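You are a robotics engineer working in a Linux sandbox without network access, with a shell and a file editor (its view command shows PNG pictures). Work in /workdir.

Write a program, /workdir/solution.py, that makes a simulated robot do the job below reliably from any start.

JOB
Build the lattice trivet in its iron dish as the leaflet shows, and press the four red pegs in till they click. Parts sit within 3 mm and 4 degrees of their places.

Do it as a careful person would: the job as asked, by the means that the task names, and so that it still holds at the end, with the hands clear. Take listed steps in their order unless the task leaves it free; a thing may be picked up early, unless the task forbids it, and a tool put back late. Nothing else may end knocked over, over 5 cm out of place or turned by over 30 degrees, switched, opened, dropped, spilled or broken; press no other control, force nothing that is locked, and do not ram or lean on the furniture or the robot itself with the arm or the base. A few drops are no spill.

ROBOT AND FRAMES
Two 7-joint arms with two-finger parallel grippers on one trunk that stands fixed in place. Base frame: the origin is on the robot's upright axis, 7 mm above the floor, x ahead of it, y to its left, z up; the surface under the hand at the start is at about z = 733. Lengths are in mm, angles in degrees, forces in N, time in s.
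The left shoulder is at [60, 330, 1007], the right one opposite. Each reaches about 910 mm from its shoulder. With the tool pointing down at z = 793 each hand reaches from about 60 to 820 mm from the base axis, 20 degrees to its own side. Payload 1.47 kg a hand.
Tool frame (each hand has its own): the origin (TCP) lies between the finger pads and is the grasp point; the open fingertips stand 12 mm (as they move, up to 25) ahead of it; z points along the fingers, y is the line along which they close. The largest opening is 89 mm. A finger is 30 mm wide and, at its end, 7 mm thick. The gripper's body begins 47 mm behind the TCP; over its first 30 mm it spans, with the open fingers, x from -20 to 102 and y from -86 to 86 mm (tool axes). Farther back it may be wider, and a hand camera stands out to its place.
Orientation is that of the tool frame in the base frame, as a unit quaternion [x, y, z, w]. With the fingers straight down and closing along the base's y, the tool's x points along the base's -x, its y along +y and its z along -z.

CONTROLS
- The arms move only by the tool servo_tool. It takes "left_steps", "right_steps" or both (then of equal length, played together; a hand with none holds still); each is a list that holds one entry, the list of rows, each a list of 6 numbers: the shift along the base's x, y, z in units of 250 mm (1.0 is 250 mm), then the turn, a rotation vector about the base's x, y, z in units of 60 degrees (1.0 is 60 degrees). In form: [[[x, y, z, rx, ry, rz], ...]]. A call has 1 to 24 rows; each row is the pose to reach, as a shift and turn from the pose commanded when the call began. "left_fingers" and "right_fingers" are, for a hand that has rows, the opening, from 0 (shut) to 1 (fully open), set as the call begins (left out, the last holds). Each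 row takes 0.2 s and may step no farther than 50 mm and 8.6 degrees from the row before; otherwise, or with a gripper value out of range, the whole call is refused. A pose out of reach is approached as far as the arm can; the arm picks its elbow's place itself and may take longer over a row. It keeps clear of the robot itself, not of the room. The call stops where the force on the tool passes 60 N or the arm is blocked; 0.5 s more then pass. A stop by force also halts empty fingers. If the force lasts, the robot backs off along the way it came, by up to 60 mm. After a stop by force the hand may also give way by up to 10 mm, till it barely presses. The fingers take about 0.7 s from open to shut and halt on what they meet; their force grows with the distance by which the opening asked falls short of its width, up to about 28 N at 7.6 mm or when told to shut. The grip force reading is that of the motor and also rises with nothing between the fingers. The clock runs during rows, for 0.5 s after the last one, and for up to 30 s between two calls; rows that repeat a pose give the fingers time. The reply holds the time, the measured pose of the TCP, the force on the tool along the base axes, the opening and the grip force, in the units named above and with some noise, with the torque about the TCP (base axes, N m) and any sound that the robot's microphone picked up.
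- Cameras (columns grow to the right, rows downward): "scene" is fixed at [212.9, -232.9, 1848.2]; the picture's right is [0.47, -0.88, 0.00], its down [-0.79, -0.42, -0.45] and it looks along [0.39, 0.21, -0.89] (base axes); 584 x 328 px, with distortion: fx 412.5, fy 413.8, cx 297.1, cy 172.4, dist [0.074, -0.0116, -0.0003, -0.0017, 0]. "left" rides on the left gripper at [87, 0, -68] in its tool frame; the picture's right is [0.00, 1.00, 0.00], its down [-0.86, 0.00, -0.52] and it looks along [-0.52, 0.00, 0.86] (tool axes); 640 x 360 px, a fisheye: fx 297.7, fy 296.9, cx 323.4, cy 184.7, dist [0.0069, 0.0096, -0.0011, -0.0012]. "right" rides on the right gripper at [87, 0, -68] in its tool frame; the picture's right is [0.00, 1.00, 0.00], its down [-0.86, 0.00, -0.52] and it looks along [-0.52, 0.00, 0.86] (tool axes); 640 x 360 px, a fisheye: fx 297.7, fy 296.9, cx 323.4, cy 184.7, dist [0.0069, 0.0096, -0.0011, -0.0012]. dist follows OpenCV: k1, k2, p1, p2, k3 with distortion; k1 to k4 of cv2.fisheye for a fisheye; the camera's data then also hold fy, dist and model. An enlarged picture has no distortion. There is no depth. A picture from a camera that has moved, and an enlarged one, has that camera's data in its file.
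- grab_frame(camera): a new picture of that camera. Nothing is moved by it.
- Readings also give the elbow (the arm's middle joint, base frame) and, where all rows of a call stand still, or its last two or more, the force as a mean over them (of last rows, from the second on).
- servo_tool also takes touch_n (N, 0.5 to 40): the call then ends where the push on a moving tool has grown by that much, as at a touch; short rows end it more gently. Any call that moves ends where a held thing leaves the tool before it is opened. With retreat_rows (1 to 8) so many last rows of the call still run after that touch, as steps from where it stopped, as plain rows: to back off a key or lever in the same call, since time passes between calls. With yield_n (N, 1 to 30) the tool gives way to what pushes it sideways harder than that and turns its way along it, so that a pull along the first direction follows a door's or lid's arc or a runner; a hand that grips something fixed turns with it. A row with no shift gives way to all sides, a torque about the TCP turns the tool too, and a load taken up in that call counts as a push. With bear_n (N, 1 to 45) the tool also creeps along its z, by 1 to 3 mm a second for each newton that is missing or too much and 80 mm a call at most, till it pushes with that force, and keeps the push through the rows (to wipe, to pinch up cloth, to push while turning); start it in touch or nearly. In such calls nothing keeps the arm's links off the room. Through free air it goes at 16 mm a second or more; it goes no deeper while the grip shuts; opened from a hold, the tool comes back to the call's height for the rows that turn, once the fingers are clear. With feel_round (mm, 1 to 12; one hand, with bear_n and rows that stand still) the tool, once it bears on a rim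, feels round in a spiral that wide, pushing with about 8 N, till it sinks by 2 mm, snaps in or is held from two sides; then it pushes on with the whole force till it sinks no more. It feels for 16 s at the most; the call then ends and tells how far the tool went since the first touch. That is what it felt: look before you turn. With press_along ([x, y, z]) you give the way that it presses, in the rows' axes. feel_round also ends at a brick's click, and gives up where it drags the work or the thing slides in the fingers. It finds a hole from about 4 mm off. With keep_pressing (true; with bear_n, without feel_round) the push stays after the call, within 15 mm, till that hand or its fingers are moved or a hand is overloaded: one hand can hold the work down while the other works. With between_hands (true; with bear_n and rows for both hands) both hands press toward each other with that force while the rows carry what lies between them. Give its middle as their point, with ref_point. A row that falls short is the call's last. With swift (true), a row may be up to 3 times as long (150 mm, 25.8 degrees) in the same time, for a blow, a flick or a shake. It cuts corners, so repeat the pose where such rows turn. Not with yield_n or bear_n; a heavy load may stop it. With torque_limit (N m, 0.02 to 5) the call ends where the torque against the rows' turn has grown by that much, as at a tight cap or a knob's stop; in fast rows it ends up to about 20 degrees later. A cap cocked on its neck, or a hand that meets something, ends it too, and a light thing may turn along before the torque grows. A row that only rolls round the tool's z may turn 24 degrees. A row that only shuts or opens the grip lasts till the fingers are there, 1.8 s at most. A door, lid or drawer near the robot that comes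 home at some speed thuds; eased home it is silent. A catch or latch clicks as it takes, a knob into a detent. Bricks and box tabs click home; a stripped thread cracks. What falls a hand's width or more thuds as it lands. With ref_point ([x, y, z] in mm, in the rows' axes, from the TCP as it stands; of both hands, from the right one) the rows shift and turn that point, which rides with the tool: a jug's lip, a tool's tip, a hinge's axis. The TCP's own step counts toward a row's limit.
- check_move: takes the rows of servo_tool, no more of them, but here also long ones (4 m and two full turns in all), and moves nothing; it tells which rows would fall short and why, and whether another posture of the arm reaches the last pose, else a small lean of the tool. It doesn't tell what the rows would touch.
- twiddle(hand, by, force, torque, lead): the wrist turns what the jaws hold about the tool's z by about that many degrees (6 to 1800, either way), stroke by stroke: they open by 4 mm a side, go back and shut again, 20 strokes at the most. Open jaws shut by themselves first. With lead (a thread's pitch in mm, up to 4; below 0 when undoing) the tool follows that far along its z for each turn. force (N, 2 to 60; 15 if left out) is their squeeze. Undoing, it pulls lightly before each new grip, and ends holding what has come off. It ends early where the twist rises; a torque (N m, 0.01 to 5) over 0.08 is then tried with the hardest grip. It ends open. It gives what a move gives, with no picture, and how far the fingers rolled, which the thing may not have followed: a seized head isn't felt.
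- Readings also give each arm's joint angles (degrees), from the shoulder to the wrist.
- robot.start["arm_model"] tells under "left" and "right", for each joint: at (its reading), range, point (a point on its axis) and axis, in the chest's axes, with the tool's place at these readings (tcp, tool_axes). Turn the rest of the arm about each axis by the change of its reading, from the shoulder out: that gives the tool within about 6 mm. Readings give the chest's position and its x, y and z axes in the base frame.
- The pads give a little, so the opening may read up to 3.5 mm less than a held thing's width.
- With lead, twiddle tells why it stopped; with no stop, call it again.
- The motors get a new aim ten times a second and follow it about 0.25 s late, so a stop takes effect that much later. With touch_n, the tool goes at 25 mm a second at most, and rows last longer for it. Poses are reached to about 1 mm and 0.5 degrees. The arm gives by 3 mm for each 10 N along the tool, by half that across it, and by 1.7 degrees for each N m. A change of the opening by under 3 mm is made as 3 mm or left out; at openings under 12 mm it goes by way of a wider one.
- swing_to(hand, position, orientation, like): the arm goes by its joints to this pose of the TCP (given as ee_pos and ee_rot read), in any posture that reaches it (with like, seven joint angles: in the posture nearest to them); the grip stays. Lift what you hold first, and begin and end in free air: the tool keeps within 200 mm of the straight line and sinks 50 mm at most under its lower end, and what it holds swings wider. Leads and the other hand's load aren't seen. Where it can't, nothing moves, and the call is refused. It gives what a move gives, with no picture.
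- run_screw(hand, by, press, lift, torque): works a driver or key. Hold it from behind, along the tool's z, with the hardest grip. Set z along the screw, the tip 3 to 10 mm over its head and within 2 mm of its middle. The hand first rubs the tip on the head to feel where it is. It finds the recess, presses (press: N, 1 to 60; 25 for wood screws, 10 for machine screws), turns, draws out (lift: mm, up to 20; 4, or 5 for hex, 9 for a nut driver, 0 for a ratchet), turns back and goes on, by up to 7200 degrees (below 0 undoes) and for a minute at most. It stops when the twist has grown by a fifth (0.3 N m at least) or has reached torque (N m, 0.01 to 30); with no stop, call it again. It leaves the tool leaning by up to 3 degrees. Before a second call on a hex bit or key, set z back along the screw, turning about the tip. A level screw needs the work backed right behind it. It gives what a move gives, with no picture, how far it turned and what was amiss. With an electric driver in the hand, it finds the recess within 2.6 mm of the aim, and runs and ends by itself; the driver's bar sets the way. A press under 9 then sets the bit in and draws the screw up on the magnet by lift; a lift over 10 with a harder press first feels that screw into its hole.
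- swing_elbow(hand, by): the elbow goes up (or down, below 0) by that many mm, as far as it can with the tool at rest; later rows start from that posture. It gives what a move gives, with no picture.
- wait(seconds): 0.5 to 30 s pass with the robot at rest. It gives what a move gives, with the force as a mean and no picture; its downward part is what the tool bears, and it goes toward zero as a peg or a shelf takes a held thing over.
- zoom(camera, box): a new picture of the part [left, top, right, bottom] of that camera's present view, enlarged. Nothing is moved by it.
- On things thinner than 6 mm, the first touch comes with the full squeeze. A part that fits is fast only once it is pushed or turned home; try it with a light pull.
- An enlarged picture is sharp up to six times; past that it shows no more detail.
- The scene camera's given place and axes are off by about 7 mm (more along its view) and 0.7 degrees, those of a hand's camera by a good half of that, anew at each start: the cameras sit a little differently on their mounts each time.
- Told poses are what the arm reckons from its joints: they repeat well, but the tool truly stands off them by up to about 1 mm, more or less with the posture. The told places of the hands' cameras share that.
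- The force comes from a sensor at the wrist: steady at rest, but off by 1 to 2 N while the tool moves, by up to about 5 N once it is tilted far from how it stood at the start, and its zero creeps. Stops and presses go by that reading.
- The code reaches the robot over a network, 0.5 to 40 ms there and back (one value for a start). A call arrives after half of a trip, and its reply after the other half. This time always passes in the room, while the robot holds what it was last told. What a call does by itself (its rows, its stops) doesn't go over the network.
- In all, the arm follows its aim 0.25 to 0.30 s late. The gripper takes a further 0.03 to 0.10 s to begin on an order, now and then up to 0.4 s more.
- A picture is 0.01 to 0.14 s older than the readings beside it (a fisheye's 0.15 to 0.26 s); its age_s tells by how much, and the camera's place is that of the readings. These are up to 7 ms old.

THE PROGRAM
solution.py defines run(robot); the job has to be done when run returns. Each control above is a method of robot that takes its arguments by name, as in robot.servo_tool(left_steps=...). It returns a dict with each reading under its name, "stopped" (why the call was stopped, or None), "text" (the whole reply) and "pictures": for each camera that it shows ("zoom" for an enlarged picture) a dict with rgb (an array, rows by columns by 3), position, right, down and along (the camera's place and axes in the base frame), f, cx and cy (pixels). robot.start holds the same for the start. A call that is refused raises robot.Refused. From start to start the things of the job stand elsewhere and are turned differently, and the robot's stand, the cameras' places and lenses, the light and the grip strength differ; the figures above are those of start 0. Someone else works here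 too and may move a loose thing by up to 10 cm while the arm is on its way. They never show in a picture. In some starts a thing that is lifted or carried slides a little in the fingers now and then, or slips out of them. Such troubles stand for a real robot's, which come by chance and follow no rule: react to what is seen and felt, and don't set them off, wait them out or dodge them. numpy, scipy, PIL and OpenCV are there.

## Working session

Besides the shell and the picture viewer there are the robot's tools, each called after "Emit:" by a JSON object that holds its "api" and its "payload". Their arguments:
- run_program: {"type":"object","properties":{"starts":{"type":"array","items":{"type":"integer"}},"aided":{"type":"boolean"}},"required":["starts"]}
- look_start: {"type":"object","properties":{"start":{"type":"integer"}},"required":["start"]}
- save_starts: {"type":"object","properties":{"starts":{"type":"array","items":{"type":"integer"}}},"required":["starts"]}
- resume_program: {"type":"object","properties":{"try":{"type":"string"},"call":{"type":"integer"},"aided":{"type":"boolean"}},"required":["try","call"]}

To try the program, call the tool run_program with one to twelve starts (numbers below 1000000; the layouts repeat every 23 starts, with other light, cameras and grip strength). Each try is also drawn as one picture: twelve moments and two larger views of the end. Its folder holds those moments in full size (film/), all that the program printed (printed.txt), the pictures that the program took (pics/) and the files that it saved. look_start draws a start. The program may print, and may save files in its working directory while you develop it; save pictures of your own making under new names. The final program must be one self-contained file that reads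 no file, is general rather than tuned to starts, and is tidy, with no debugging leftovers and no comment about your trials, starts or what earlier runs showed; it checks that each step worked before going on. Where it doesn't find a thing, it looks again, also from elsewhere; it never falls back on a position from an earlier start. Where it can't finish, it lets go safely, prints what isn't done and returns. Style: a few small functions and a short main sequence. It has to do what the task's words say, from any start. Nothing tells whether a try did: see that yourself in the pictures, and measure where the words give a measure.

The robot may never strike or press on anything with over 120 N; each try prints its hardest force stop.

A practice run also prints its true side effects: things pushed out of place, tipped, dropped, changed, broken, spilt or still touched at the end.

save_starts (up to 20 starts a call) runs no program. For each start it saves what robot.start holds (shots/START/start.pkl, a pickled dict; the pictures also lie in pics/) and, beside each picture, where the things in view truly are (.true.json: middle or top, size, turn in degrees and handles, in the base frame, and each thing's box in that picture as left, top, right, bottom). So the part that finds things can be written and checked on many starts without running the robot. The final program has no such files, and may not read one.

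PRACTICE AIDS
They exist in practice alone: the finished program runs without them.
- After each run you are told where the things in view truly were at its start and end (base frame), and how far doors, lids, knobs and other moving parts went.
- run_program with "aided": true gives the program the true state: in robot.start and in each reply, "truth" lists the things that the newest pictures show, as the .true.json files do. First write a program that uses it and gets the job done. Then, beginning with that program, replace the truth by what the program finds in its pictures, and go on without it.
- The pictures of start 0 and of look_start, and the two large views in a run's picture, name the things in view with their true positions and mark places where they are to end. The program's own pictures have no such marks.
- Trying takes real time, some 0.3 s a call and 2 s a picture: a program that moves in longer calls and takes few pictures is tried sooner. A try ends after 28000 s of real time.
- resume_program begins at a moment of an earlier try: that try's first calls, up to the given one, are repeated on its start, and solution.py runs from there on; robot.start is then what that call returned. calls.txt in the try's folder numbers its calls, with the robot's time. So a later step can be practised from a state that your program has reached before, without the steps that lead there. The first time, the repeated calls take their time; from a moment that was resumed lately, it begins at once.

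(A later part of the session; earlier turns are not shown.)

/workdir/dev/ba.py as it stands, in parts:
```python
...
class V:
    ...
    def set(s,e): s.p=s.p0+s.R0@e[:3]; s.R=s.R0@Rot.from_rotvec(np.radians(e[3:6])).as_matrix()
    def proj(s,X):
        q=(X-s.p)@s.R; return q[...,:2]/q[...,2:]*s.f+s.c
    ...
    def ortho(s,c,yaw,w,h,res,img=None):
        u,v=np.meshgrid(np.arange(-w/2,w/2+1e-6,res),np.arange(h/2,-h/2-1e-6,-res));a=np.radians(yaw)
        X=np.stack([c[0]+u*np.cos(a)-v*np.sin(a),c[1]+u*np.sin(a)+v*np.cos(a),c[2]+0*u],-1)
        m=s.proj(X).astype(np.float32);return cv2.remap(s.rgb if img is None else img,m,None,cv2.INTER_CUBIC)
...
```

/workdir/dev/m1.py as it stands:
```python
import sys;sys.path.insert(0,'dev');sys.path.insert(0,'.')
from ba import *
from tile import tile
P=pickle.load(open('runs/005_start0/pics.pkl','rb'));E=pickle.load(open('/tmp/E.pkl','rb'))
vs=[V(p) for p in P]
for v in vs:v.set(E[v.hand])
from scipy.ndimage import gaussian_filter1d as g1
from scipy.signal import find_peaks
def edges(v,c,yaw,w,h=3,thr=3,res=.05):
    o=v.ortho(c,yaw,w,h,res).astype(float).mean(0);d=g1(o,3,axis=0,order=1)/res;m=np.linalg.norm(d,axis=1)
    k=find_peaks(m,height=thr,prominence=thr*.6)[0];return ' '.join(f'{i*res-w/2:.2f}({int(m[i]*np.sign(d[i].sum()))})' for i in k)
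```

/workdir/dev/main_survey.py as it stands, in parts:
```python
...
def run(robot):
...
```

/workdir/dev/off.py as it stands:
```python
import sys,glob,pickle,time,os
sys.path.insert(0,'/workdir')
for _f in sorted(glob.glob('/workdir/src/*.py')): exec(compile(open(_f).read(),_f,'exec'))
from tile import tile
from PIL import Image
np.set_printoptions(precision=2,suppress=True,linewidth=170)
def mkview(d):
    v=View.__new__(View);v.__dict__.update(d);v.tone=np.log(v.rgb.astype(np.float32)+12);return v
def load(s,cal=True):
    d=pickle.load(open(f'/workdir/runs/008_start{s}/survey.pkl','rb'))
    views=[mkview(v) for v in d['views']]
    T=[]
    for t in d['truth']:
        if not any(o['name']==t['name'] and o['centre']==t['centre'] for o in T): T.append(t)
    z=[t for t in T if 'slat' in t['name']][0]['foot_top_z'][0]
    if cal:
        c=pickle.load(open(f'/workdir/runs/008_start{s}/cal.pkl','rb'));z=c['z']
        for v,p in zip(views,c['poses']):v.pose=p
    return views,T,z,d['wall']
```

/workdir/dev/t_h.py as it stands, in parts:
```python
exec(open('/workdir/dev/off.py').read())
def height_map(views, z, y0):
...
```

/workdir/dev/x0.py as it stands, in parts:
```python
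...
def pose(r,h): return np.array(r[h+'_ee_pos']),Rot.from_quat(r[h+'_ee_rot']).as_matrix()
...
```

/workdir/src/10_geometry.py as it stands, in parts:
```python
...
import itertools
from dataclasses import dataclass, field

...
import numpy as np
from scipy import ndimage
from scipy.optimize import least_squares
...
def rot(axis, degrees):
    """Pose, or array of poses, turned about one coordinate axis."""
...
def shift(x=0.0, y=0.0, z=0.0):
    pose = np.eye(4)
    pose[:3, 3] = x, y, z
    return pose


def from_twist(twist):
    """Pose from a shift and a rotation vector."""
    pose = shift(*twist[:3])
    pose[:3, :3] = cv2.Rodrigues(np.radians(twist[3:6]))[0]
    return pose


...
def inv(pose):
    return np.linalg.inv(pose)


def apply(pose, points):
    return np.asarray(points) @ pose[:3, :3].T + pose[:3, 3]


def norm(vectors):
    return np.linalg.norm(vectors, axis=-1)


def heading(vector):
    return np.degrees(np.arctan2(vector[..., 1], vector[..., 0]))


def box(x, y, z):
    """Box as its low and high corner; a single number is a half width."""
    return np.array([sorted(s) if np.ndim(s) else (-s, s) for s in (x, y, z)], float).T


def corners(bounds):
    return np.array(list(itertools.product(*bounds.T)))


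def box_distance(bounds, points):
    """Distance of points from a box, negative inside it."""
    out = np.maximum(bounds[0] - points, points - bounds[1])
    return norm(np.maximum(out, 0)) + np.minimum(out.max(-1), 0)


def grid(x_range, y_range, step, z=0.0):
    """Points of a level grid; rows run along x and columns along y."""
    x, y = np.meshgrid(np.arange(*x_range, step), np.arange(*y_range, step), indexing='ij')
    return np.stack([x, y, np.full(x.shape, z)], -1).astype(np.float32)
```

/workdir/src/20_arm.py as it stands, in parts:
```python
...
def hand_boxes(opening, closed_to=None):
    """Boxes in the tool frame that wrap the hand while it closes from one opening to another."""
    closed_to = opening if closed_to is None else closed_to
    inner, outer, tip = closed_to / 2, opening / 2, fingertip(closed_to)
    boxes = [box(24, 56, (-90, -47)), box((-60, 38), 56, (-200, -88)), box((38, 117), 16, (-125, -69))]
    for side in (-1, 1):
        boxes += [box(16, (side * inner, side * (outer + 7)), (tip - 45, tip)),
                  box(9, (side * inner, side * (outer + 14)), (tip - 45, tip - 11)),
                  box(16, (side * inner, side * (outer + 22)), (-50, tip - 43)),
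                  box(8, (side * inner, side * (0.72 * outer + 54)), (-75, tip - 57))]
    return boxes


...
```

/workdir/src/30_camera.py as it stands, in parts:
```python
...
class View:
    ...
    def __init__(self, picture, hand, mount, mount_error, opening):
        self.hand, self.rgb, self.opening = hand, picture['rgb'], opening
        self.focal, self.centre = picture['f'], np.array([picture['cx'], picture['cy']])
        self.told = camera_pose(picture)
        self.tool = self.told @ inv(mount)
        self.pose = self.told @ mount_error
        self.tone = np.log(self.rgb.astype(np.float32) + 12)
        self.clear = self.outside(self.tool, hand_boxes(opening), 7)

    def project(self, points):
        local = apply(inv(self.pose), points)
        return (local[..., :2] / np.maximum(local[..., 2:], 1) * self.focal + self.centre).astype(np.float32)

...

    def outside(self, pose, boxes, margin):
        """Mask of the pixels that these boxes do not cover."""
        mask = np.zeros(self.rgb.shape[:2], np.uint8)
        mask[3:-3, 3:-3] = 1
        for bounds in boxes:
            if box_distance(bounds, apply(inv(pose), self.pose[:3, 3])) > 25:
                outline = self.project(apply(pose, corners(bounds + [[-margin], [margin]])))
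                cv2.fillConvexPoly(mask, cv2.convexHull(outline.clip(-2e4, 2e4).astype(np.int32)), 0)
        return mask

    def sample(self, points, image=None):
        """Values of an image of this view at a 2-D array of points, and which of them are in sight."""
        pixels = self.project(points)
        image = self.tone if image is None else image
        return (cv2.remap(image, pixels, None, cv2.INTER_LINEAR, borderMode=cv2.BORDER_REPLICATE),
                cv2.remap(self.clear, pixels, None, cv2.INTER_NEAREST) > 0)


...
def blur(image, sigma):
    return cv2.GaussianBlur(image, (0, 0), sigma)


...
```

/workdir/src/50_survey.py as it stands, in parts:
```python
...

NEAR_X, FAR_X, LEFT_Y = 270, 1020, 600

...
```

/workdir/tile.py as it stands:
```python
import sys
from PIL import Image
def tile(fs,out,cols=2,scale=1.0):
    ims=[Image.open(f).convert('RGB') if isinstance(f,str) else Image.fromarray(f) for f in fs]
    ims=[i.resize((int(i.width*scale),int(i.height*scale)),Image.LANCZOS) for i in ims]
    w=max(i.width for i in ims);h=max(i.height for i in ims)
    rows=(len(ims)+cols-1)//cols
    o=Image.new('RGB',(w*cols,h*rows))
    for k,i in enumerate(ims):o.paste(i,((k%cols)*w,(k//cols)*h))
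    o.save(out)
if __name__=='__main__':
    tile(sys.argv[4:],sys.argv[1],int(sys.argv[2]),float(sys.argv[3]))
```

View /tmp/a.png

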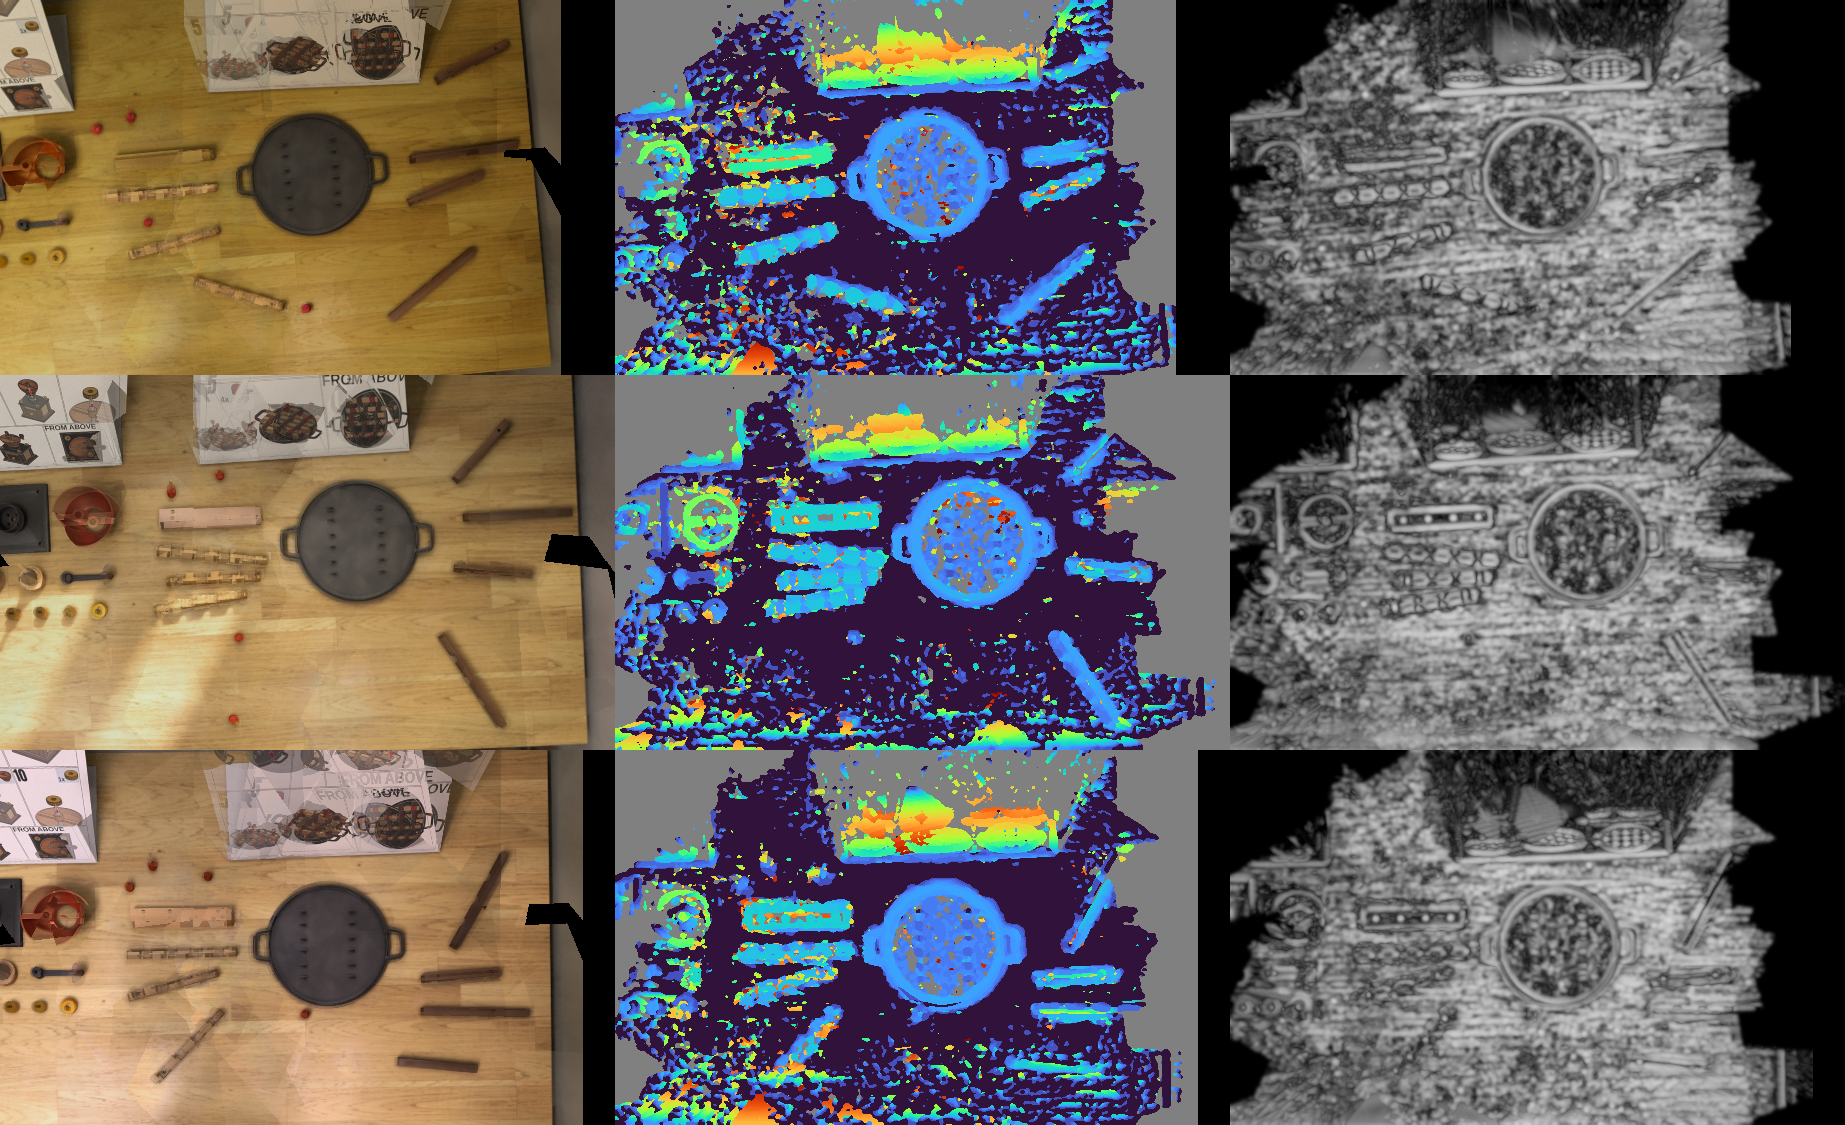

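```bash
cd /workdir && python - <<'EOF'
exec(open('dev/m1.py').read())
P4=pickle.load(open('runs/004_start0/pics.pkl','rb'));v=V(P4[2]);v.set(E['right']);w=V(P4[1]);w.set(E['right'])
for a in (5,50,140): print('dish',a,edges(v,[667,-25,750],a,250,3,12))
print('handle along',edges(w,[667,-25,748],95,330,10,30))
c=np.array([667,-25,748])+133*np.array([np.cos(np.radians(95)),np.sin(np.radians(95)),0]);print('handle across',edges(w,c,5,100,2,20))
for z in (744,746,748): print('lug ends',z,edges(vs[12],np.array([667+12,-24,z]),95,115,1.5,25),'|',edges(v,np.array([667+12,-24,z]),95,115,1.5,15))
for z in (744,745,746,747): print('lug side view',z,edges(vs[13],np.array([667+12,-24,z]),95,130,1.5,20))
# peg
for k in (26,28):
    im=vs[k].rgb.astype(int);print(k,[ (z,np.round(vs[k].proj(np.array([574,303,z]))*.9)) for z in (733,744,745,762,763)])
o=w.ortho([667,-25,748],-85,330,260,.5)
tile([o,vs[13].rgb,vs[29].rgb],'/tmp/a.png',3,0.85)
EOF
```

```text
dish 5 -117.75(276) -113.25(-27) -112.20(-129) -108.95(110) -107.10(12) 109.90(-45) 113.25(88) 114.00(-21) 119.35(-46) 120.00(159) 121.85(25) 122.45(-360)
dish 50 -118.80(-195) -118.15(40) -112.00(-72) -108.65(84) -59.90(-12) -58.45(14) -56.85(14) 58.00(-16) 59.10(15) 61.00(18) 110.20(-93) 113.70(78) 119.65(-47) 120.30(216)
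dish 140 -121.35(-16) -119.40(-113) -118.75(33) -113.35(85) -112.70(-146) -109.25(43) -62.20(-13) -59.10(29) -56.75(-13) -55.80(23) 56.70(-15) 58.50(25) 59.30(-20) 60.90(17) 108.30(-30) 109.55(-61) 110.35(12) 112.75(79) 113.60(69) 118.95(-112) 119.65(344) 120.30(-47)
handle along -148.60(-35) -139.35(41) -119.55(-33) -112.55(-41) 110.95(-59) 114.35(72) 119.80(-35) 121.20(68) 148.60(-30) 150.30(81)
handle across -49.75(73) -48.85(-52) -42.10(22) -32.50(23) -31.15(-81) -29.40(52) -27.40(-32) -24.20(-32) -22.35(28) 20.85(-39) 23.60(40) 25.45(-32) 29.65(81)
lug ends 744 -53.80(190) -43.45(56) -43.05(-135) -41.85(79) 40.10(-49) 41.35(-36) 42.55(197) 54.30(-45) | -53.65(32) -42.40(35) -41.80(-95) -41.00(56) 40.80(-32) 42.40(-58) 43.15(131) 43.90(-15) 54.75(-26) 55.30(28)
lug ends 746 -53.25(196) -43.05(60) -42.60(-147) -41.40(79) 39.75(-48) 41.00(-38) 42.15(199) 53.45(27) 53.80(-49) | -53.30(34) -42.10(37) -41.50(-98) -40.70(56) 40.50(-32) 42.15(-58) 42.95(131) 54.45(-28) 54.95(29)
lug ends 748 -52.70(201) -42.60(64) -42.15(-156) -40.95(78) 39.35(-47) 40.65(-40) 41.80(200) 52.95(28) 53.35(-52) | -52.90(37) -41.80(39) -41.25(-101) -40.40(57) 40.30(-32) 41.90(-58) 42.70(130) 54.15(-29) 54.65(31)
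lug side view 744 -39.85(27) -39.05(-70) -35.20(49) 45.75(46) 56.90(71) 57.40(-225) 58.20(124)
lug side view 745 -39.05(28) -38.30(-74) -34.45(49) 45.95(46) 57.05(72) 57.55(-224) 58.30(125)
lug side view 746 -38.30(29) -37.50(-79) -33.70(49) 44.80(-20) 46.20(47) 57.20(71) 57.65(-222) 58.45(125)
lug side view 747 -37.55(30) -36.75(-84) -32.95(49) 45.05(-20) 46.40(48) 57.30(70) 57.80(-222) 58.55(126)
26 [(733, array([293., 421.])), (744, array([292., 481.])), (745, array([292., 487.])), (762, array([291., 596.])), (763, array([291., 603.]))]
28 [(733, array([280.,  50.])), (744, array([279., 123.])), (745, array([279., 129.])), (762, array([277., 256.])), (763, array([277., 264.]))]
```

View /tmp/a.png

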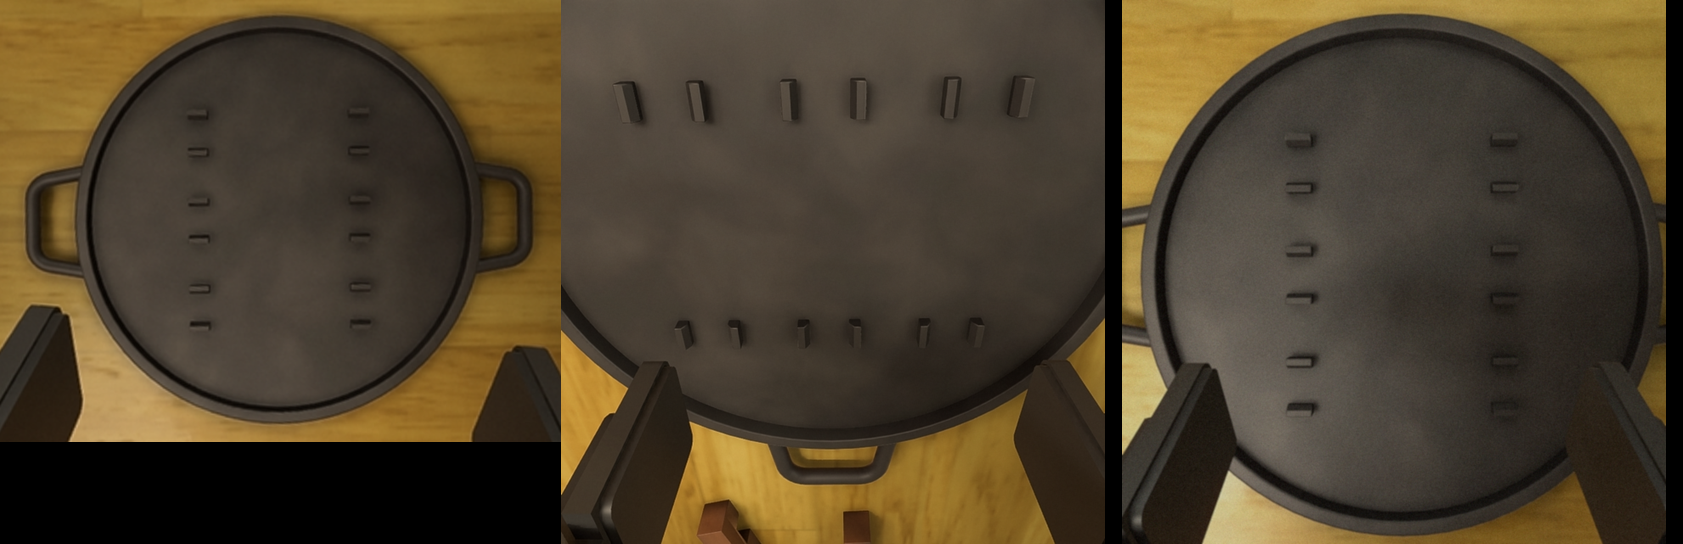

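```bash
cd /workdir && cat > src/32_shapes.py <<'EOF'
# ---------------------------------------------------------------- the parts of the kit

SLAT_WIDTH, SLAT_HEIGHT = 16.0, 20.0
MAPLE_ROWS = (-52.0, 0.0, 52.0)
WALNUT_ROWS = (-72.0, -24.0, 24.0, 72.0)
DISH_FLOOR = 7.0
LATTICE_TOP = DISH_FLOOR + SLAT_HEIGHT
HEAD_RADIUS, HEAD_HEIGHT, STEM_RADIUS, STEM_LENGTH = 9.0, 11.0, 3.0, 18.5


def chain(points, longest=22.0):
    """Short edges (edge, end, xyz) along a polyline."""
    runs = [np.linspace(a, b, int(norm(np.subtract(b, a)) // longest) + 2) for a, b in zip(points[:-1], points[1:])]
    return np.concatenate([np.stack([run[:-1], run[1:]], 1) for run in runs])


def circle(radius, z, count, x=0.0):
    """Edges tangent to a level circle."""
    half = 0.5 * np.pi * radius / count
    return np.array([apply(shift(x, 0, z) @ turn, [(radius, -half, 0), (radius, half, 0)])
                     for turn in rot('z', np.arange(count) * 360 / count)])


def prism(profile, half_width):
    """Edges of a closed (x, z) outline drawn out along y."""
    faces = [chain([(x, y, z) for x, z in profile + profile[:1]]) for y in (-half_width, half_width)]
    return np.concatenate(faces + [chain([(x, -half_width, z), (x, half_width, z)]) for x, z in profile])


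def fill(bounds, step=4.0):
    """Points that fill a box."""
    axes = [np.linspace(low, high, int((high - low) / step) + 2) for low, high in bounds.T]
    return np.stack(np.meshgrid(*axes), -1).reshape(-1, 3)


class Shape:
    """A rigid thing: the edges that show in pictures and the boxes that make up its body."""

    def __init__(self, name, lines, boxes):
        self.name, self.lines, self.boxes = name, lines, boxes
        self.points = np.vstack([fill(bounds) for bounds in boxes])

    def edges(self, eye):
        return self.lines

    def distance(self, points):
        return np.min([box_distance(bounds, points) for bounds in self.boxes], 0)


class Slat(Shape):
    """Origin in the middle, x along it and z up as built: maple has its notches up, walnut down."""

    def __init__(self, name, length, holes=False):
        self.length, self.maple = length, 'maple' in name
        notches, up = (WALNUT_ROWS, 10) if self.maple else (MAPLE_ROWS, -10)
        end = length / 2
        cuts = [(x + dx, z) for x in notches for dx, z in ((-9.3, up), (-8.4, 0), (8.4, 0), (9.3, up))]
        lines = [prism([(end, up), (end, -up), (-end, -up), (-end, up)] + cuts, SLAT_WIDTH / 2)]
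        lines += [circle(3.4, z, 4, x) for x in (notches[0], notches[-1]) for z in (0, -up) if holes]
        teeth = np.reshape([-end] + [x for x, z in cuts if z] + [end], (-1, 2))
        boxes = [box(end, SLAT_WIDTH / 2, (0, -up))] + [box(x, SLAT_WIDTH / 2, SLAT_HEIGHT / 2) for x in teeth]
        super().__init__(name, np.concatenate(lines), boxes)
        self.balls = np.array([(x, 0, 0, 16) for x in np.linspace(8 - end, end - 8, 7)])


class Peg(Shape):
    """Origin under the head, z from the tip toward the head."""

    def __init__(self):
        lines = [circle(HEAD_RADIUS, z, 14) for z in (0, HEAD_HEIGHT)] + [circle(1.8, -STEM_LENGTH, 5)]
        super().__init__('red peg', np.concatenate(lines), [box(8, 8, (0, HEAD_HEIGHT)), box(3, 3, (-STEM_LENGTH, 0))])
        self.rounds = ((HEAD_RADIUS, 0, HEAD_HEIGHT), (STEM_RADIUS, 2 - STEM_LENGTH, 0))
        self.balls = np.array([(0, 0, 0, 16.0)])

    def edges(self, eye):
        sides = [chain(apply(rot('z', heading(eye) + side), [(radius, 0, low), (radius, 0, high)]), 6)
                 for radius, low, high in self.rounds for side in (-90, 90)]
        return np.concatenate([self.lines] + sides)

    def distance(self, points):
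        out, z = norm(points[..., :2]), points[..., 2]
        return np.min([np.max([out - radius, low - z, z - high], 0) for radius, low, high in self.rounds], 0)


class Dish(Shape):
    """Origin under the middle, x through the handles."""

    def __init__(self):
        lines = [circle(119.6, 17, 40), circle(113, 17, 40), circle(113, DISH_FLOOR, 40)]
        for x, y, side in itertools.product((-48, 48), MAPLE_ROWS, (-1, 1)):
            lug = [(-6, 10.3), (6, 10.3), (6, 13.3), (-6, 13.3), (-6, 10.3)]
            lines.append(chain([(x + dx, y + side * dy, 12) for dx, dy in lug]))
        for turn in rot('z', [0, 180]):
            lines += [apply(turn, chain([(x, -18, 14), (x, 18, 14)], 10)) for x in (141.5, 150)]
        super().__init__('dish', np.concatenate(lines), [box(80, 80, (0, DISH_FLOOR))])
        rim = [circle(radius, 17, 180)[:, 0] for radius in (113, 120)]
        handles = [fill(box((side * 120, side * 152), 33, (16, 17))) for side in (-1, 1)]
        self.points = np.vstack([self.lines.reshape(-1, 3)] + rim + handles)


LONG_MAPLE, SHORT_MAPLE = Slat('long maple slat', 221), Slat('short maple slat', 187, holes=True)
LONG_WALNUT, SHORT_WALNUT = Slat('long walnut slat', 212), Slat('short walnut slat', 154, holes=True)
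PEG, DISH = Peg(), Dish()
BLOCK = Shape('peg block', prism([(100, 11), (100, -11), (-100, -11), (-100, 11)], 18), [box(100, 18, 11)])

# The leaflet's steps in their order: each part and its place in the dish.
LEAFLET = (
    [(shape, shift(0, y, DISH_FLOOR + 10)) for shape, y in ((LONG_MAPLE, 0), (SHORT_MAPLE, 52), (SHORT_MAPLE, -52))]
    + [(shape, shift(x, 0, DISH_FLOOR + 10) @ rot('z', 90))
       for shape, x in ((LONG_WALNUT, -24), (LONG_WALNUT, 24), (SHORT_WALNUT, -72), (SHORT_WALNUT, 72))]
    + [(PEG, shift(x, y, LATTICE_TOP)) for y in (52, -52) for x in (-72, 72)])


@dataclass(eq=False)
class Thing:
    """A shape at a pose, and how well its edges were borne out by the pictures (0 to 1)."""
    shape: Shape
    pose: np.ndarray
    match: float = 0.0
    evidence: float = 0.0

    @property
    def position(self):
        return self.pose[:3, 3]

    def points(self):
        return apply(self.pose, self.shape.points)

    def distance(self, points):
        return self.shape.distance(apply(inv(self.pose), points))


EOF
cat > src/34_fit.py <<'EOF'
# ---------------------------------------------------------------- fitting shapes to pictures

def visible_edges(things, view, blockers):
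    """The edges of the things, in the base frame, that nothing hides from the camera."""
    eye = view.pose[:3, 3]
    edges = np.concatenate([apply(t.pose, t.shape.edges(apply(inv(t.pose), eye))) for t in things])
    ends = view.project(edges)
    edges = edges[view.sample(edges)[1].all(1) & (norm(ends[:, 1] - ends[:, 0]) > 1.5)]
    middles = edges.mean(1)[:, None]
    rays = middles + (eye - middles) / norm(eye - middles)[..., None] * np.geomspace(1, 50, 14)[:, None]
    hidden = [(thing.distance(rays) < -0.1).any(1) for thing in (*things, *blockers)]
    return edges[~np.any(hidden, 0)]


def edge_readings(edges, view, pivot, reach):
    """For each edge: how it shifts sideways as the thing moves, and the offsets (mm) and strengths of
    the steps in colour near it."""
    ends, middles = view.project(edges), edges.mean(1)
    across = (ends[:, 1] - ends[:, 0])[:, ::-1] * [1, -1]
    across /= norm(across)[:, None]
    pixel_size = norm(middles - view.pose[:3, 3]) / view.focal
    span = int(reach / np.median(pixel_size)) + 4
    along = np.linspace(ends[:, 0], ends[:, 1], 12, axis=1)[:, 1:-1]
    pixels = (along[:, :, None] + np.arange(-span, span + 1)[:, None] * across[:, None, None]).astype(np.float32)
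    tone, seen = view.read(pixels.reshape(-1, 2 * span + 1, 2))
    profile = tone.reshape(len(edges), 10, -1, 3).mean(1)
    steps = norm(ndimage.gaussian_filter1d(profile, 0.9, axis=1, order=1)) * 3
    low, mid, high = steps[:, :-2], steps[:, 1:-1], steps[:, 2:]
    peaks = mid * ((mid > low) & (mid >= high) & seen.reshape(len(edges), 10, -1).all(1)[:, 1:-1])
    places = np.arange(1 - span, span) + (0.5 * (high - low) / np.maximum(2 * mid - low - high, 1e-6)).clip(-1, 1)
    strongest = np.argsort(-peaks, 1)[:, :7]
    peaks, places = (np.take_along_axis(values, strongest, 1) for values in (peaks, places))
    nudged = [view.project(pivot + apply(from_twist(unit * 0.2), middles - pivot)) for unit in np.eye(6)]
    slopes = ((nudged - view.project(middles)) * across).sum(2).T * pixel_size[:, None] / 0.2
    return slopes, places * pixel_size[:, None], peaks ** 2 / (peaks ** 2 + 0.12 ** 2), np.hypot(0.3, 0.7 * pixel_size)


def agreement(readings, twists, slack):
    """For each trial twist and edge, how well the nearest step agrees and where that step lies."""
    slopes, places, strengths, blurs = readings
    misses = (places - (twists @ slopes.T)[..., None]) / np.hypot(blurs, slack)[:, None]
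    scores = strengths * np.exp(-0.5 * misses ** 2)
    return scores.max(2), places[np.arange(len(places)), scores.argmax(2)]


def best_twist(readings, doubt, spent, spread):
    """The small motion that lays the most edges on steps, having regard to the motion already spent."""
    slopes = readings[0]
    trials = np.random.default_rng(0).normal(size=(1200, 6)) * np.linspace(0, spread, 1200)[:, None] ** 0.5 * doubt
    trials = trials[np.argsort(-agreement(readings, trials, 1.2)[0].sum(1))[:24]]
    for slack in (1.2, 0.9, 0.6, 0.4, 0.2, 0, 0, 0):
        weights, places = agreement(readings, trials, slack)
        weighted = slopes.T * (weights / readings[3] ** 2)[:, None]
        pull = weighted @ places[..., None] - (spent / doubt ** 2)[:, None]
        trials = np.linalg.solve(weighted @ slopes + np.diag(doubt ** -2), pull)[..., 0]
    scores = agreement(readings, trials, 0)[0]
    best = np.argmax(scores.sum(1) - 0.25 * norm((trials + spent) / doubt) ** 2)
    return trials[best], scores[best]


def fit(things, views, doubt, axes=np.eye(4), blockers=()):
    """Moves things as one body until their edges lie on those in the views; returns the first of them.

    doubt holds the likely error along and about each of the given axes.
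    """
    doubt, spent = np.array(doubt, float), np.zeros(6)
    to_base = np.kron(np.eye(2), axes[:3, :3])
    lever = np.radians(norm(things[0].shape.points).max())
    for spread, reach in ((1.5, 2.5 * doubt[:3].max() + 1.5 * lever * doubt[3:].max()), (0.05, 3)):
        pivot = things[0].position
        in_sight = [(visible_edges(things, view, blockers), view) for view in views]
        per_view = [edge_readings(edges, view, pivot, reach) for edges, view in in_sight if len(edges) > 5]
        if not per_view:
            return Thing(things[0].shape, things[0].pose)
        slopes, *rest = map(np.concatenate, zip(*per_view))
        twist, scores = best_twist((slopes @ to_base, *rest), doubt, spent, spread)
        spent += twist
        motion = shift(*pivot) @ from_twist(to_base @ twist) @ shift(*-pivot)
        things = [Thing(t.shape, motion @ t.pose) for t in things]
    return Thing(things[0].shape, things[0].pose, scores.mean(), (scores - 0.25).sum())


EOF
cat > src/52_find.py <<'EOF'
# ---------------------------------------------------------------- finding things

ON_BENCH = (2.5, 2.5, 0.3, 0.1, 0.1, 1.2)


def nearest_views(views, point, count=4):
    """The views that show a point from most nearly above."""
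    showing = [view for view in views if view.sample(point[None, None])[1].all()]
    return sorted(showing, key=lambda view: norm(view.pose[:2, 3] - point[:2]))[:count]


def from_above(views, points):
    """Tones (view, row, column, colour) at a grid of points; NaN where a view does not show them."""
    return np.array([np.where(seen[..., None], tone, np.nan) for tone, seen in (v.sample(points) for v in views)])


def quantile(stack, share):
    """The quantile over the first axis, leaving out NaN; 0 where all are NaN."""
    rank = (share * (np.isfinite(stack).sum(0) - 1)).round().astype(int).clip(0)
    return np.nan_to_num(np.take_along_axis(np.sort(stack, 0), rank[None], 0)[0])


def edge_field(views, points):
    """Edges that the views agree on at a grid of points: complex numbers at twice the angle of the edge's normal."""
    total, count = 0, 0.5
    for view in views:
        tone, seen = view.sample(points, blur(view.tone, 0.8))
        dx, dy = np.gradient(tone, axis=(0, 1))
        weight = ndimage.minimum_filter(seen, 3) * np.exp(-(norm(points[..., :2] - view.pose[:2, 3]) / 350) ** 2)
        total += weight * ((dx + 1j * dy) ** 2).sum(2) / ((dx ** 2 + dy ** 2).sum(2) + 0.07 ** 2)
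        count += weight
    return total / count


def search(shape, attitude, views, floor, count, yaws=np.arange(0, 180, 2.0)):
    """The likeliest poses of a shape that lies on the floor grid, judged by the outline of its top."""
    edges = apply(attitude, shape.lines)
    rise, top = -apply(attitude, corners(shape.boxes[-1]))[:, 2].min(), edges[..., 2].max()
    edges = edges[(edges[..., 2] > top - 6).all(1)]
    points = floor + np.float32([0, 0, rise + top])
    size = [fft.next_fast_len(n + 80) for n in floor.shape[:2]]
    spectrum = fft.fft2(edge_field(views, points).astype(np.complex64), size)
    scores = []
    for turn in rot('z', yaws):
        a, b = apply(turn, edges).transpose(1, 0, 2)
        template = np.zeros(size, np.complex64)
        cells = np.round(np.linspace(a, b, 14)[..., :2] / CELL).astype(int)
        np.add.at(template, (cells[..., 0], cells[..., 1]), -np.exp(2j * np.radians(heading(b - a)))[None].repeat(14, 0))
        scores.append(fft.ifft2(spectrum * fft.fft2(template).conj()).real[:floor.shape[0], :floor.shape[1]])
    best, best_yaw = np.max(scores, 0), yaws[np.argmax(scores, 0)]
    return [Thing(shape, shift(*floor[cell] + [0, 0, rise]) @ rot('z', best_yaw[cell]) @ attitude)
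            for cell in summits(best, 9, count)]


def summits(scores, spacing, count):
    """Cells of the highest local maxima."""
    cells = np.argwhere((scores == ndimage.maximum_filter(scores, spacing)) & (scores > 0))
    return sorted(map(tuple, cells), key=lambda cell: -scores[cell])[:count]


EOF
sed -i 's/^from scipy import ndimage/from scipy import fft, ndimage/; s/import dataclass, field/import dataclass/' src/10_geometry.py
sed -i 's/^NEAR_X, FAR_X, LEFT_Y = 270, 1020, 600/NEAR_X, FAR_X, LEFT_Y = 240, 1020, 600\nCELL = 2.0/' src/50_survey.py
python - <<'EOF'
import re
p='/workdir/src/30_camera.py';s=open(p).read()
s=s.replace('''    def sample(self, points, image=None):
        """Values of an image of this view at a 2-D array of points, and which of them are in sight."""
        pixels = self.project(points)
''','''    def sample(self, points, image=None):
        """Values of an image of this view at a 2-D array of points, and which of them are in sight."""
        return self.read(self.project(points), image)

    def read(self, pixels, image=None):
''')
s=s.replace('''        self.clear = self.outside(self.tool, hand_boxes(opening), 7)
''','''        self.mask_hand(7 if np.allclose(mount_error, np.eye(4)) else 1)
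''')
s=s.replace('''    def outside(self, pose, boxes, margin):
        """Mask of the pixels that these boxes do not cover."""
        mask = np.zeros(self.rgb.shape[:2], np.uint8)
        mask[3:-3, 3:-3] = 1
        for bounds in boxes:
            if box_distance(bounds, apply(inv(pose), self.pose[:3, 3])) > 25:
                outline = self.project(apply(pose, corners(bounds + [[-margin], [margin]])))
                cv2.fillConvexPoly(mask, cv2.convexHull(outline.clip(-2e4, 2e4).astype(np.int32)), 0)
        return mask
''','''    def mask_hand(self, margin):
        """Marks the pixels that the hand itself does not cover."""
        self.clear = np.ones(self.rgb.shape[:2], np.uint8)
        for bounds in hand_boxes(self.opening)[2:]:
            outline = self.project(apply(self.tool, corners(bounds + [[-margin], [margin]])))
            cv2.fillConvexPoly(self.clear, cv2.convexHull(outline.clip(-2e4, 2e4).astype(np.int32)), 0)
''')
open(p,'w').write(s)
p='/workdir/src/20_arm.py';s=open(p).read()
s=s.replace("[box(24, 56, (-90, -47)), box((-60, 38), 56, (-200, -88)), box((38, 117), 16, (-125, -69))]","[box((38, 117), 16, (-125, -69)), box((-60, 38), 56, (-200, -88)), box(24, 56, (-90, -47))]")
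open(p,'w').write(s)
p='/workdir/dev/off.py';s=open(p).read()
s=s.replace("v.pose=p\n","v.pose=p;v.mask_hand(2)\n")
s+='''
def draw(view,things,blockers=(),scale=1):
    im=cv2.resize(view.rgb,None,fx=scale,fy=scale).copy()
    for t in things:
        for a,b in ((view.project(visible_edges([t],view,blockers))+.5)*scale-.5)*16:
            cv2.line(im,tuple(map(int,a)),tuple(map(int,b)),(0,255,255),1,cv2.LINE_AA,4)
    return im
def err(t,T):
    c=[o for o in T if o['name'].endswith(t.shape.name)]
    if not c: return None
    p=apply(t.pose,[0,0,-3.75]) if t.shape is PEG else t.position
    o=min(c,key=lambda o:norm(np.array(o['centre'][:2])-p[:2]))
    return np.r_[p[:2]-o['centre'][:2],(heading(t.pose[:3,0])-o['yaw']+90)%180-90].round(1)
'''
open(p,'w').write(s)
EOF
cat > dev/t_s.py <<'EOF'
exec(open('/workdir/dev/off.py').read())
for s in map(int,sys.argv[1:]):
    views,T,z,wall=load(s);t=time.time();out=[f'== {s}']
    floor=grid((NEAR_X,FAR_X),(wall[1,3]-60,LEFT_Y),CELL,z)
    for shape,att,n in [(DISH,0,1),(LONG_MAPLE,0,8),(SHORT_MAPLE,0,14),(LONG_WALNUT,0,12),(SHORT_WALNUT,0,20),(BLOCK,0,4),(BLOCK,90,4)]:
        c=search(shape,rot('x',att),views,floor,n)
        f=[(k,fit([x],nearest_views(views,x.position),ON_BENCH)) for k,x in enumerate(c)]
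        f.sort(key=lambda x:-x[1].match)
        def d(x):
            e=err(x,T);return '?' if e is None else ('OK' if abs(e).max()<2.5 else f'x{norm(e[:2]):.0f}')
        out.append(f'{shape.name[:10]} '+' '.join(f'{k}:{x.match:.2f}{d(x)}' for k,x in f[:(4 if 'short' in shape.name or 'wal' in shape.name else 2)]))
    print(' | '.join(out),round(time.time()-t))
EOF
export OMP_NUM_THREADS=1; python dev/t_s.py 0 1 2 3 4 5 & python dev/t_s.py 6 7 8 9 10 11; wait
```

```text
== 6 | dish 0:0.69OK | long maple 0:0.73OK 7:0.68x113 | short mapl 3:0.77OK 2:0.70OK 0:0.62x110 8:0.55x47 | long walnu 0:0.79OK 1:0.76OK 8:0.66x14 2:0.62x38 | short waln 1:0.82OK 0:0.74OK 19:0.59x147 12:0.59x143 | peg block 0:0.45x596 2:0.41x612 | peg block 0:0.74OK 1:0.53x601 10
== 7 | dish 0:0.71OK | long maple 0:0.70OK 4:0.68x164 | short mapl 3:0.77OK 4:0.77OK 5:0.60x48 0:0.59x163 | long walnu 3:0.85OK 0:0.79OK 1:0.54x600 6:0.54x251 | short waln 1:0.81OK 0:0.78OK 19:0.67x269 7:0.63x426 | peg block 0:0.80OK 1:0.39x36 | peg block 0:0.51x620 1:0.46x607 9
== 8 | dish 0:0.66OK | long maple 0:0.67OK 5:0.59x184 | short mapl 2:0.65OK 1:0.59OK 0:0.58x56 4:0.52x58 | long walnu 1:0.79OK 0:0.75OK 8:0.58x123 4:0.54x605 | short waln 0:0.77OK 1:0.66OK 17:0.58x170 9:0.52x102 | peg block 0:0.72OK 1:0.58x28 | peg block 2:0.39x162 1:0.36x153 9
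== 9 | dish 0:0.63OK | long maple 0:0.67OK 2:0.61x66 | short mapl 0:0.71OK 3:0.65OK 1:0.56x65 2:0.49x92 | long walnu 0:0.82OK 1:0.77OK 2:0.63x42 9:0.59x77 | short waln 0:0.79OK 1:0.71OK 3:0.61x77 2:0.55x71 | peg block 0:0.74OK 2:0.52x78 | peg block 3:0.34x607 1:0.28x581 9
== 10 | dish 0:0.67OK | long maple 0:0.70OK 5:0.68x214 | short mapl 2:0.77OK 0:0.73OK 1:0.62x214 7:0.55x48 | long walnu 1:0.76OK 0:0.73OK 6:0.65x33 3:0.59x570 | short waln 1:0.79OK 0:0.76OK 9:0.63x197 15:0.61x99 | peg block 0:0.87OK 1:0.61x27 | peg block 0:0.39x583 2:0.34x616 10
== 11 | dish 0:0.62OK | long maple 0:0.70OK 3:0.60x48 | short mapl 2:0.67OK 1:0.64OK 0:0.61x105 3:0.54x111 | long walnu 1:0.92OK 0:0.79OK 11:0.65x506 8:0.58x204 | short waln 0:0.77OK 1:0.75OK 17:0.63x124 8:0.63x125 | peg block 0:0.86OK 2:0.72x27 | peg block 1:0.52x592 0:0.39x539 9
== 0 | dish 0:0.64OK | long maple 0:0.68OK 3:0.67x256 | short mapl 1:0.73OK 2:0.67OK 0:0.58x104 6:0.57x47 | long walnu 1:0.76OK 0:0.76OK 10:0.61x371 11:0.60x390 | short waln 0:0.78OK 2:0.68OK 6:0.60x448 7:0.59x469 | peg block 3:0.44x292 2:0.43x363 | peg block 0:0.70OK 1:0.54x22 10
== 1 | dish 0:0.64OK | long maple 0:0.76OK 1:0.63x48 | short mapl 3:0.70OK 2:0.69OK 0:0.66x103 1:0.56x119 | long walnu 2:0.75OK 0:0.73OK 1:0.67x544 3:0.61x523 | short waln 1:0.70OK 0:0.69OK 9:0.59x632 8:0.58x572 | peg block 3:0.44x232 1:0.39x276 | peg block 0:0.74OK 1:0.45x580 9
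== 2 | dish 0:0.61OK | long maple 0:0.73OK 2:0.69x47 | short mapl 3:0.77OK 4:0.64OK 0:0.63x224 2:0.61x231 | long walnu 5:0.79x512 6:0.68x534 8:0.68x551 2:0.65x504 | short waln 7:0.68x636 0:0.67OK 9:0.62x653 17:0.60x239 | peg block 0:0.80OK 2:0.61x28 | peg block 2:0.36x626 3:0.33x158 10
== 3 | dish 0:0.61OK | long maple 0:0.74OK 1:0.63x47 | short mapl 4:0.72OK 1:0.67OK 0:0.65x224 2:0.56x204 | long walnu 0:0.69OK 3:0.66OK 5:0.58x644 4:0.58x592 | short waln 1:0.64OK 0:0.63OK 17:0.55x489 6:0.53x559 | peg block 0:0.90OK 2:0.74x23 | peg block 3:0.35x349 1:0.31x648 10
== 4 | dish 0:0.61OK | long maple 0:0.76OK 1:0.66x48 | short mapl 0:0.74OK 2:0.73OK 1:0.65x47 3:0.59x62 | long walnu 0:0.66OK 6:0.64x547 2:0.63x564 9:0.61x596 | short waln 0:0.67OK 1:0.59OK 11:0.56x541 9:0.55x593 | peg block 0:0.87OK 1:0.69x28 | peg block 0:0.55x607 1:0.50x595 9
== 5 | dish 0:0.61OK | long maple 0:0.69OK 7:0.61x278 | short mapl 4:0.69OK 1:0.63OK 0:0.58x74 3:0.51x73 | long walnu 1:0.77OK 0:0.69OK 4:0.58x495 6:0.57x474 | short waln 1:0.87OK 0:0.73OK 2:0.52x431 5:0.52x443 | peg block 3:0.33x278 2:0.32x312 | peg block 0:0.66OK 1:0.54x13 10
```

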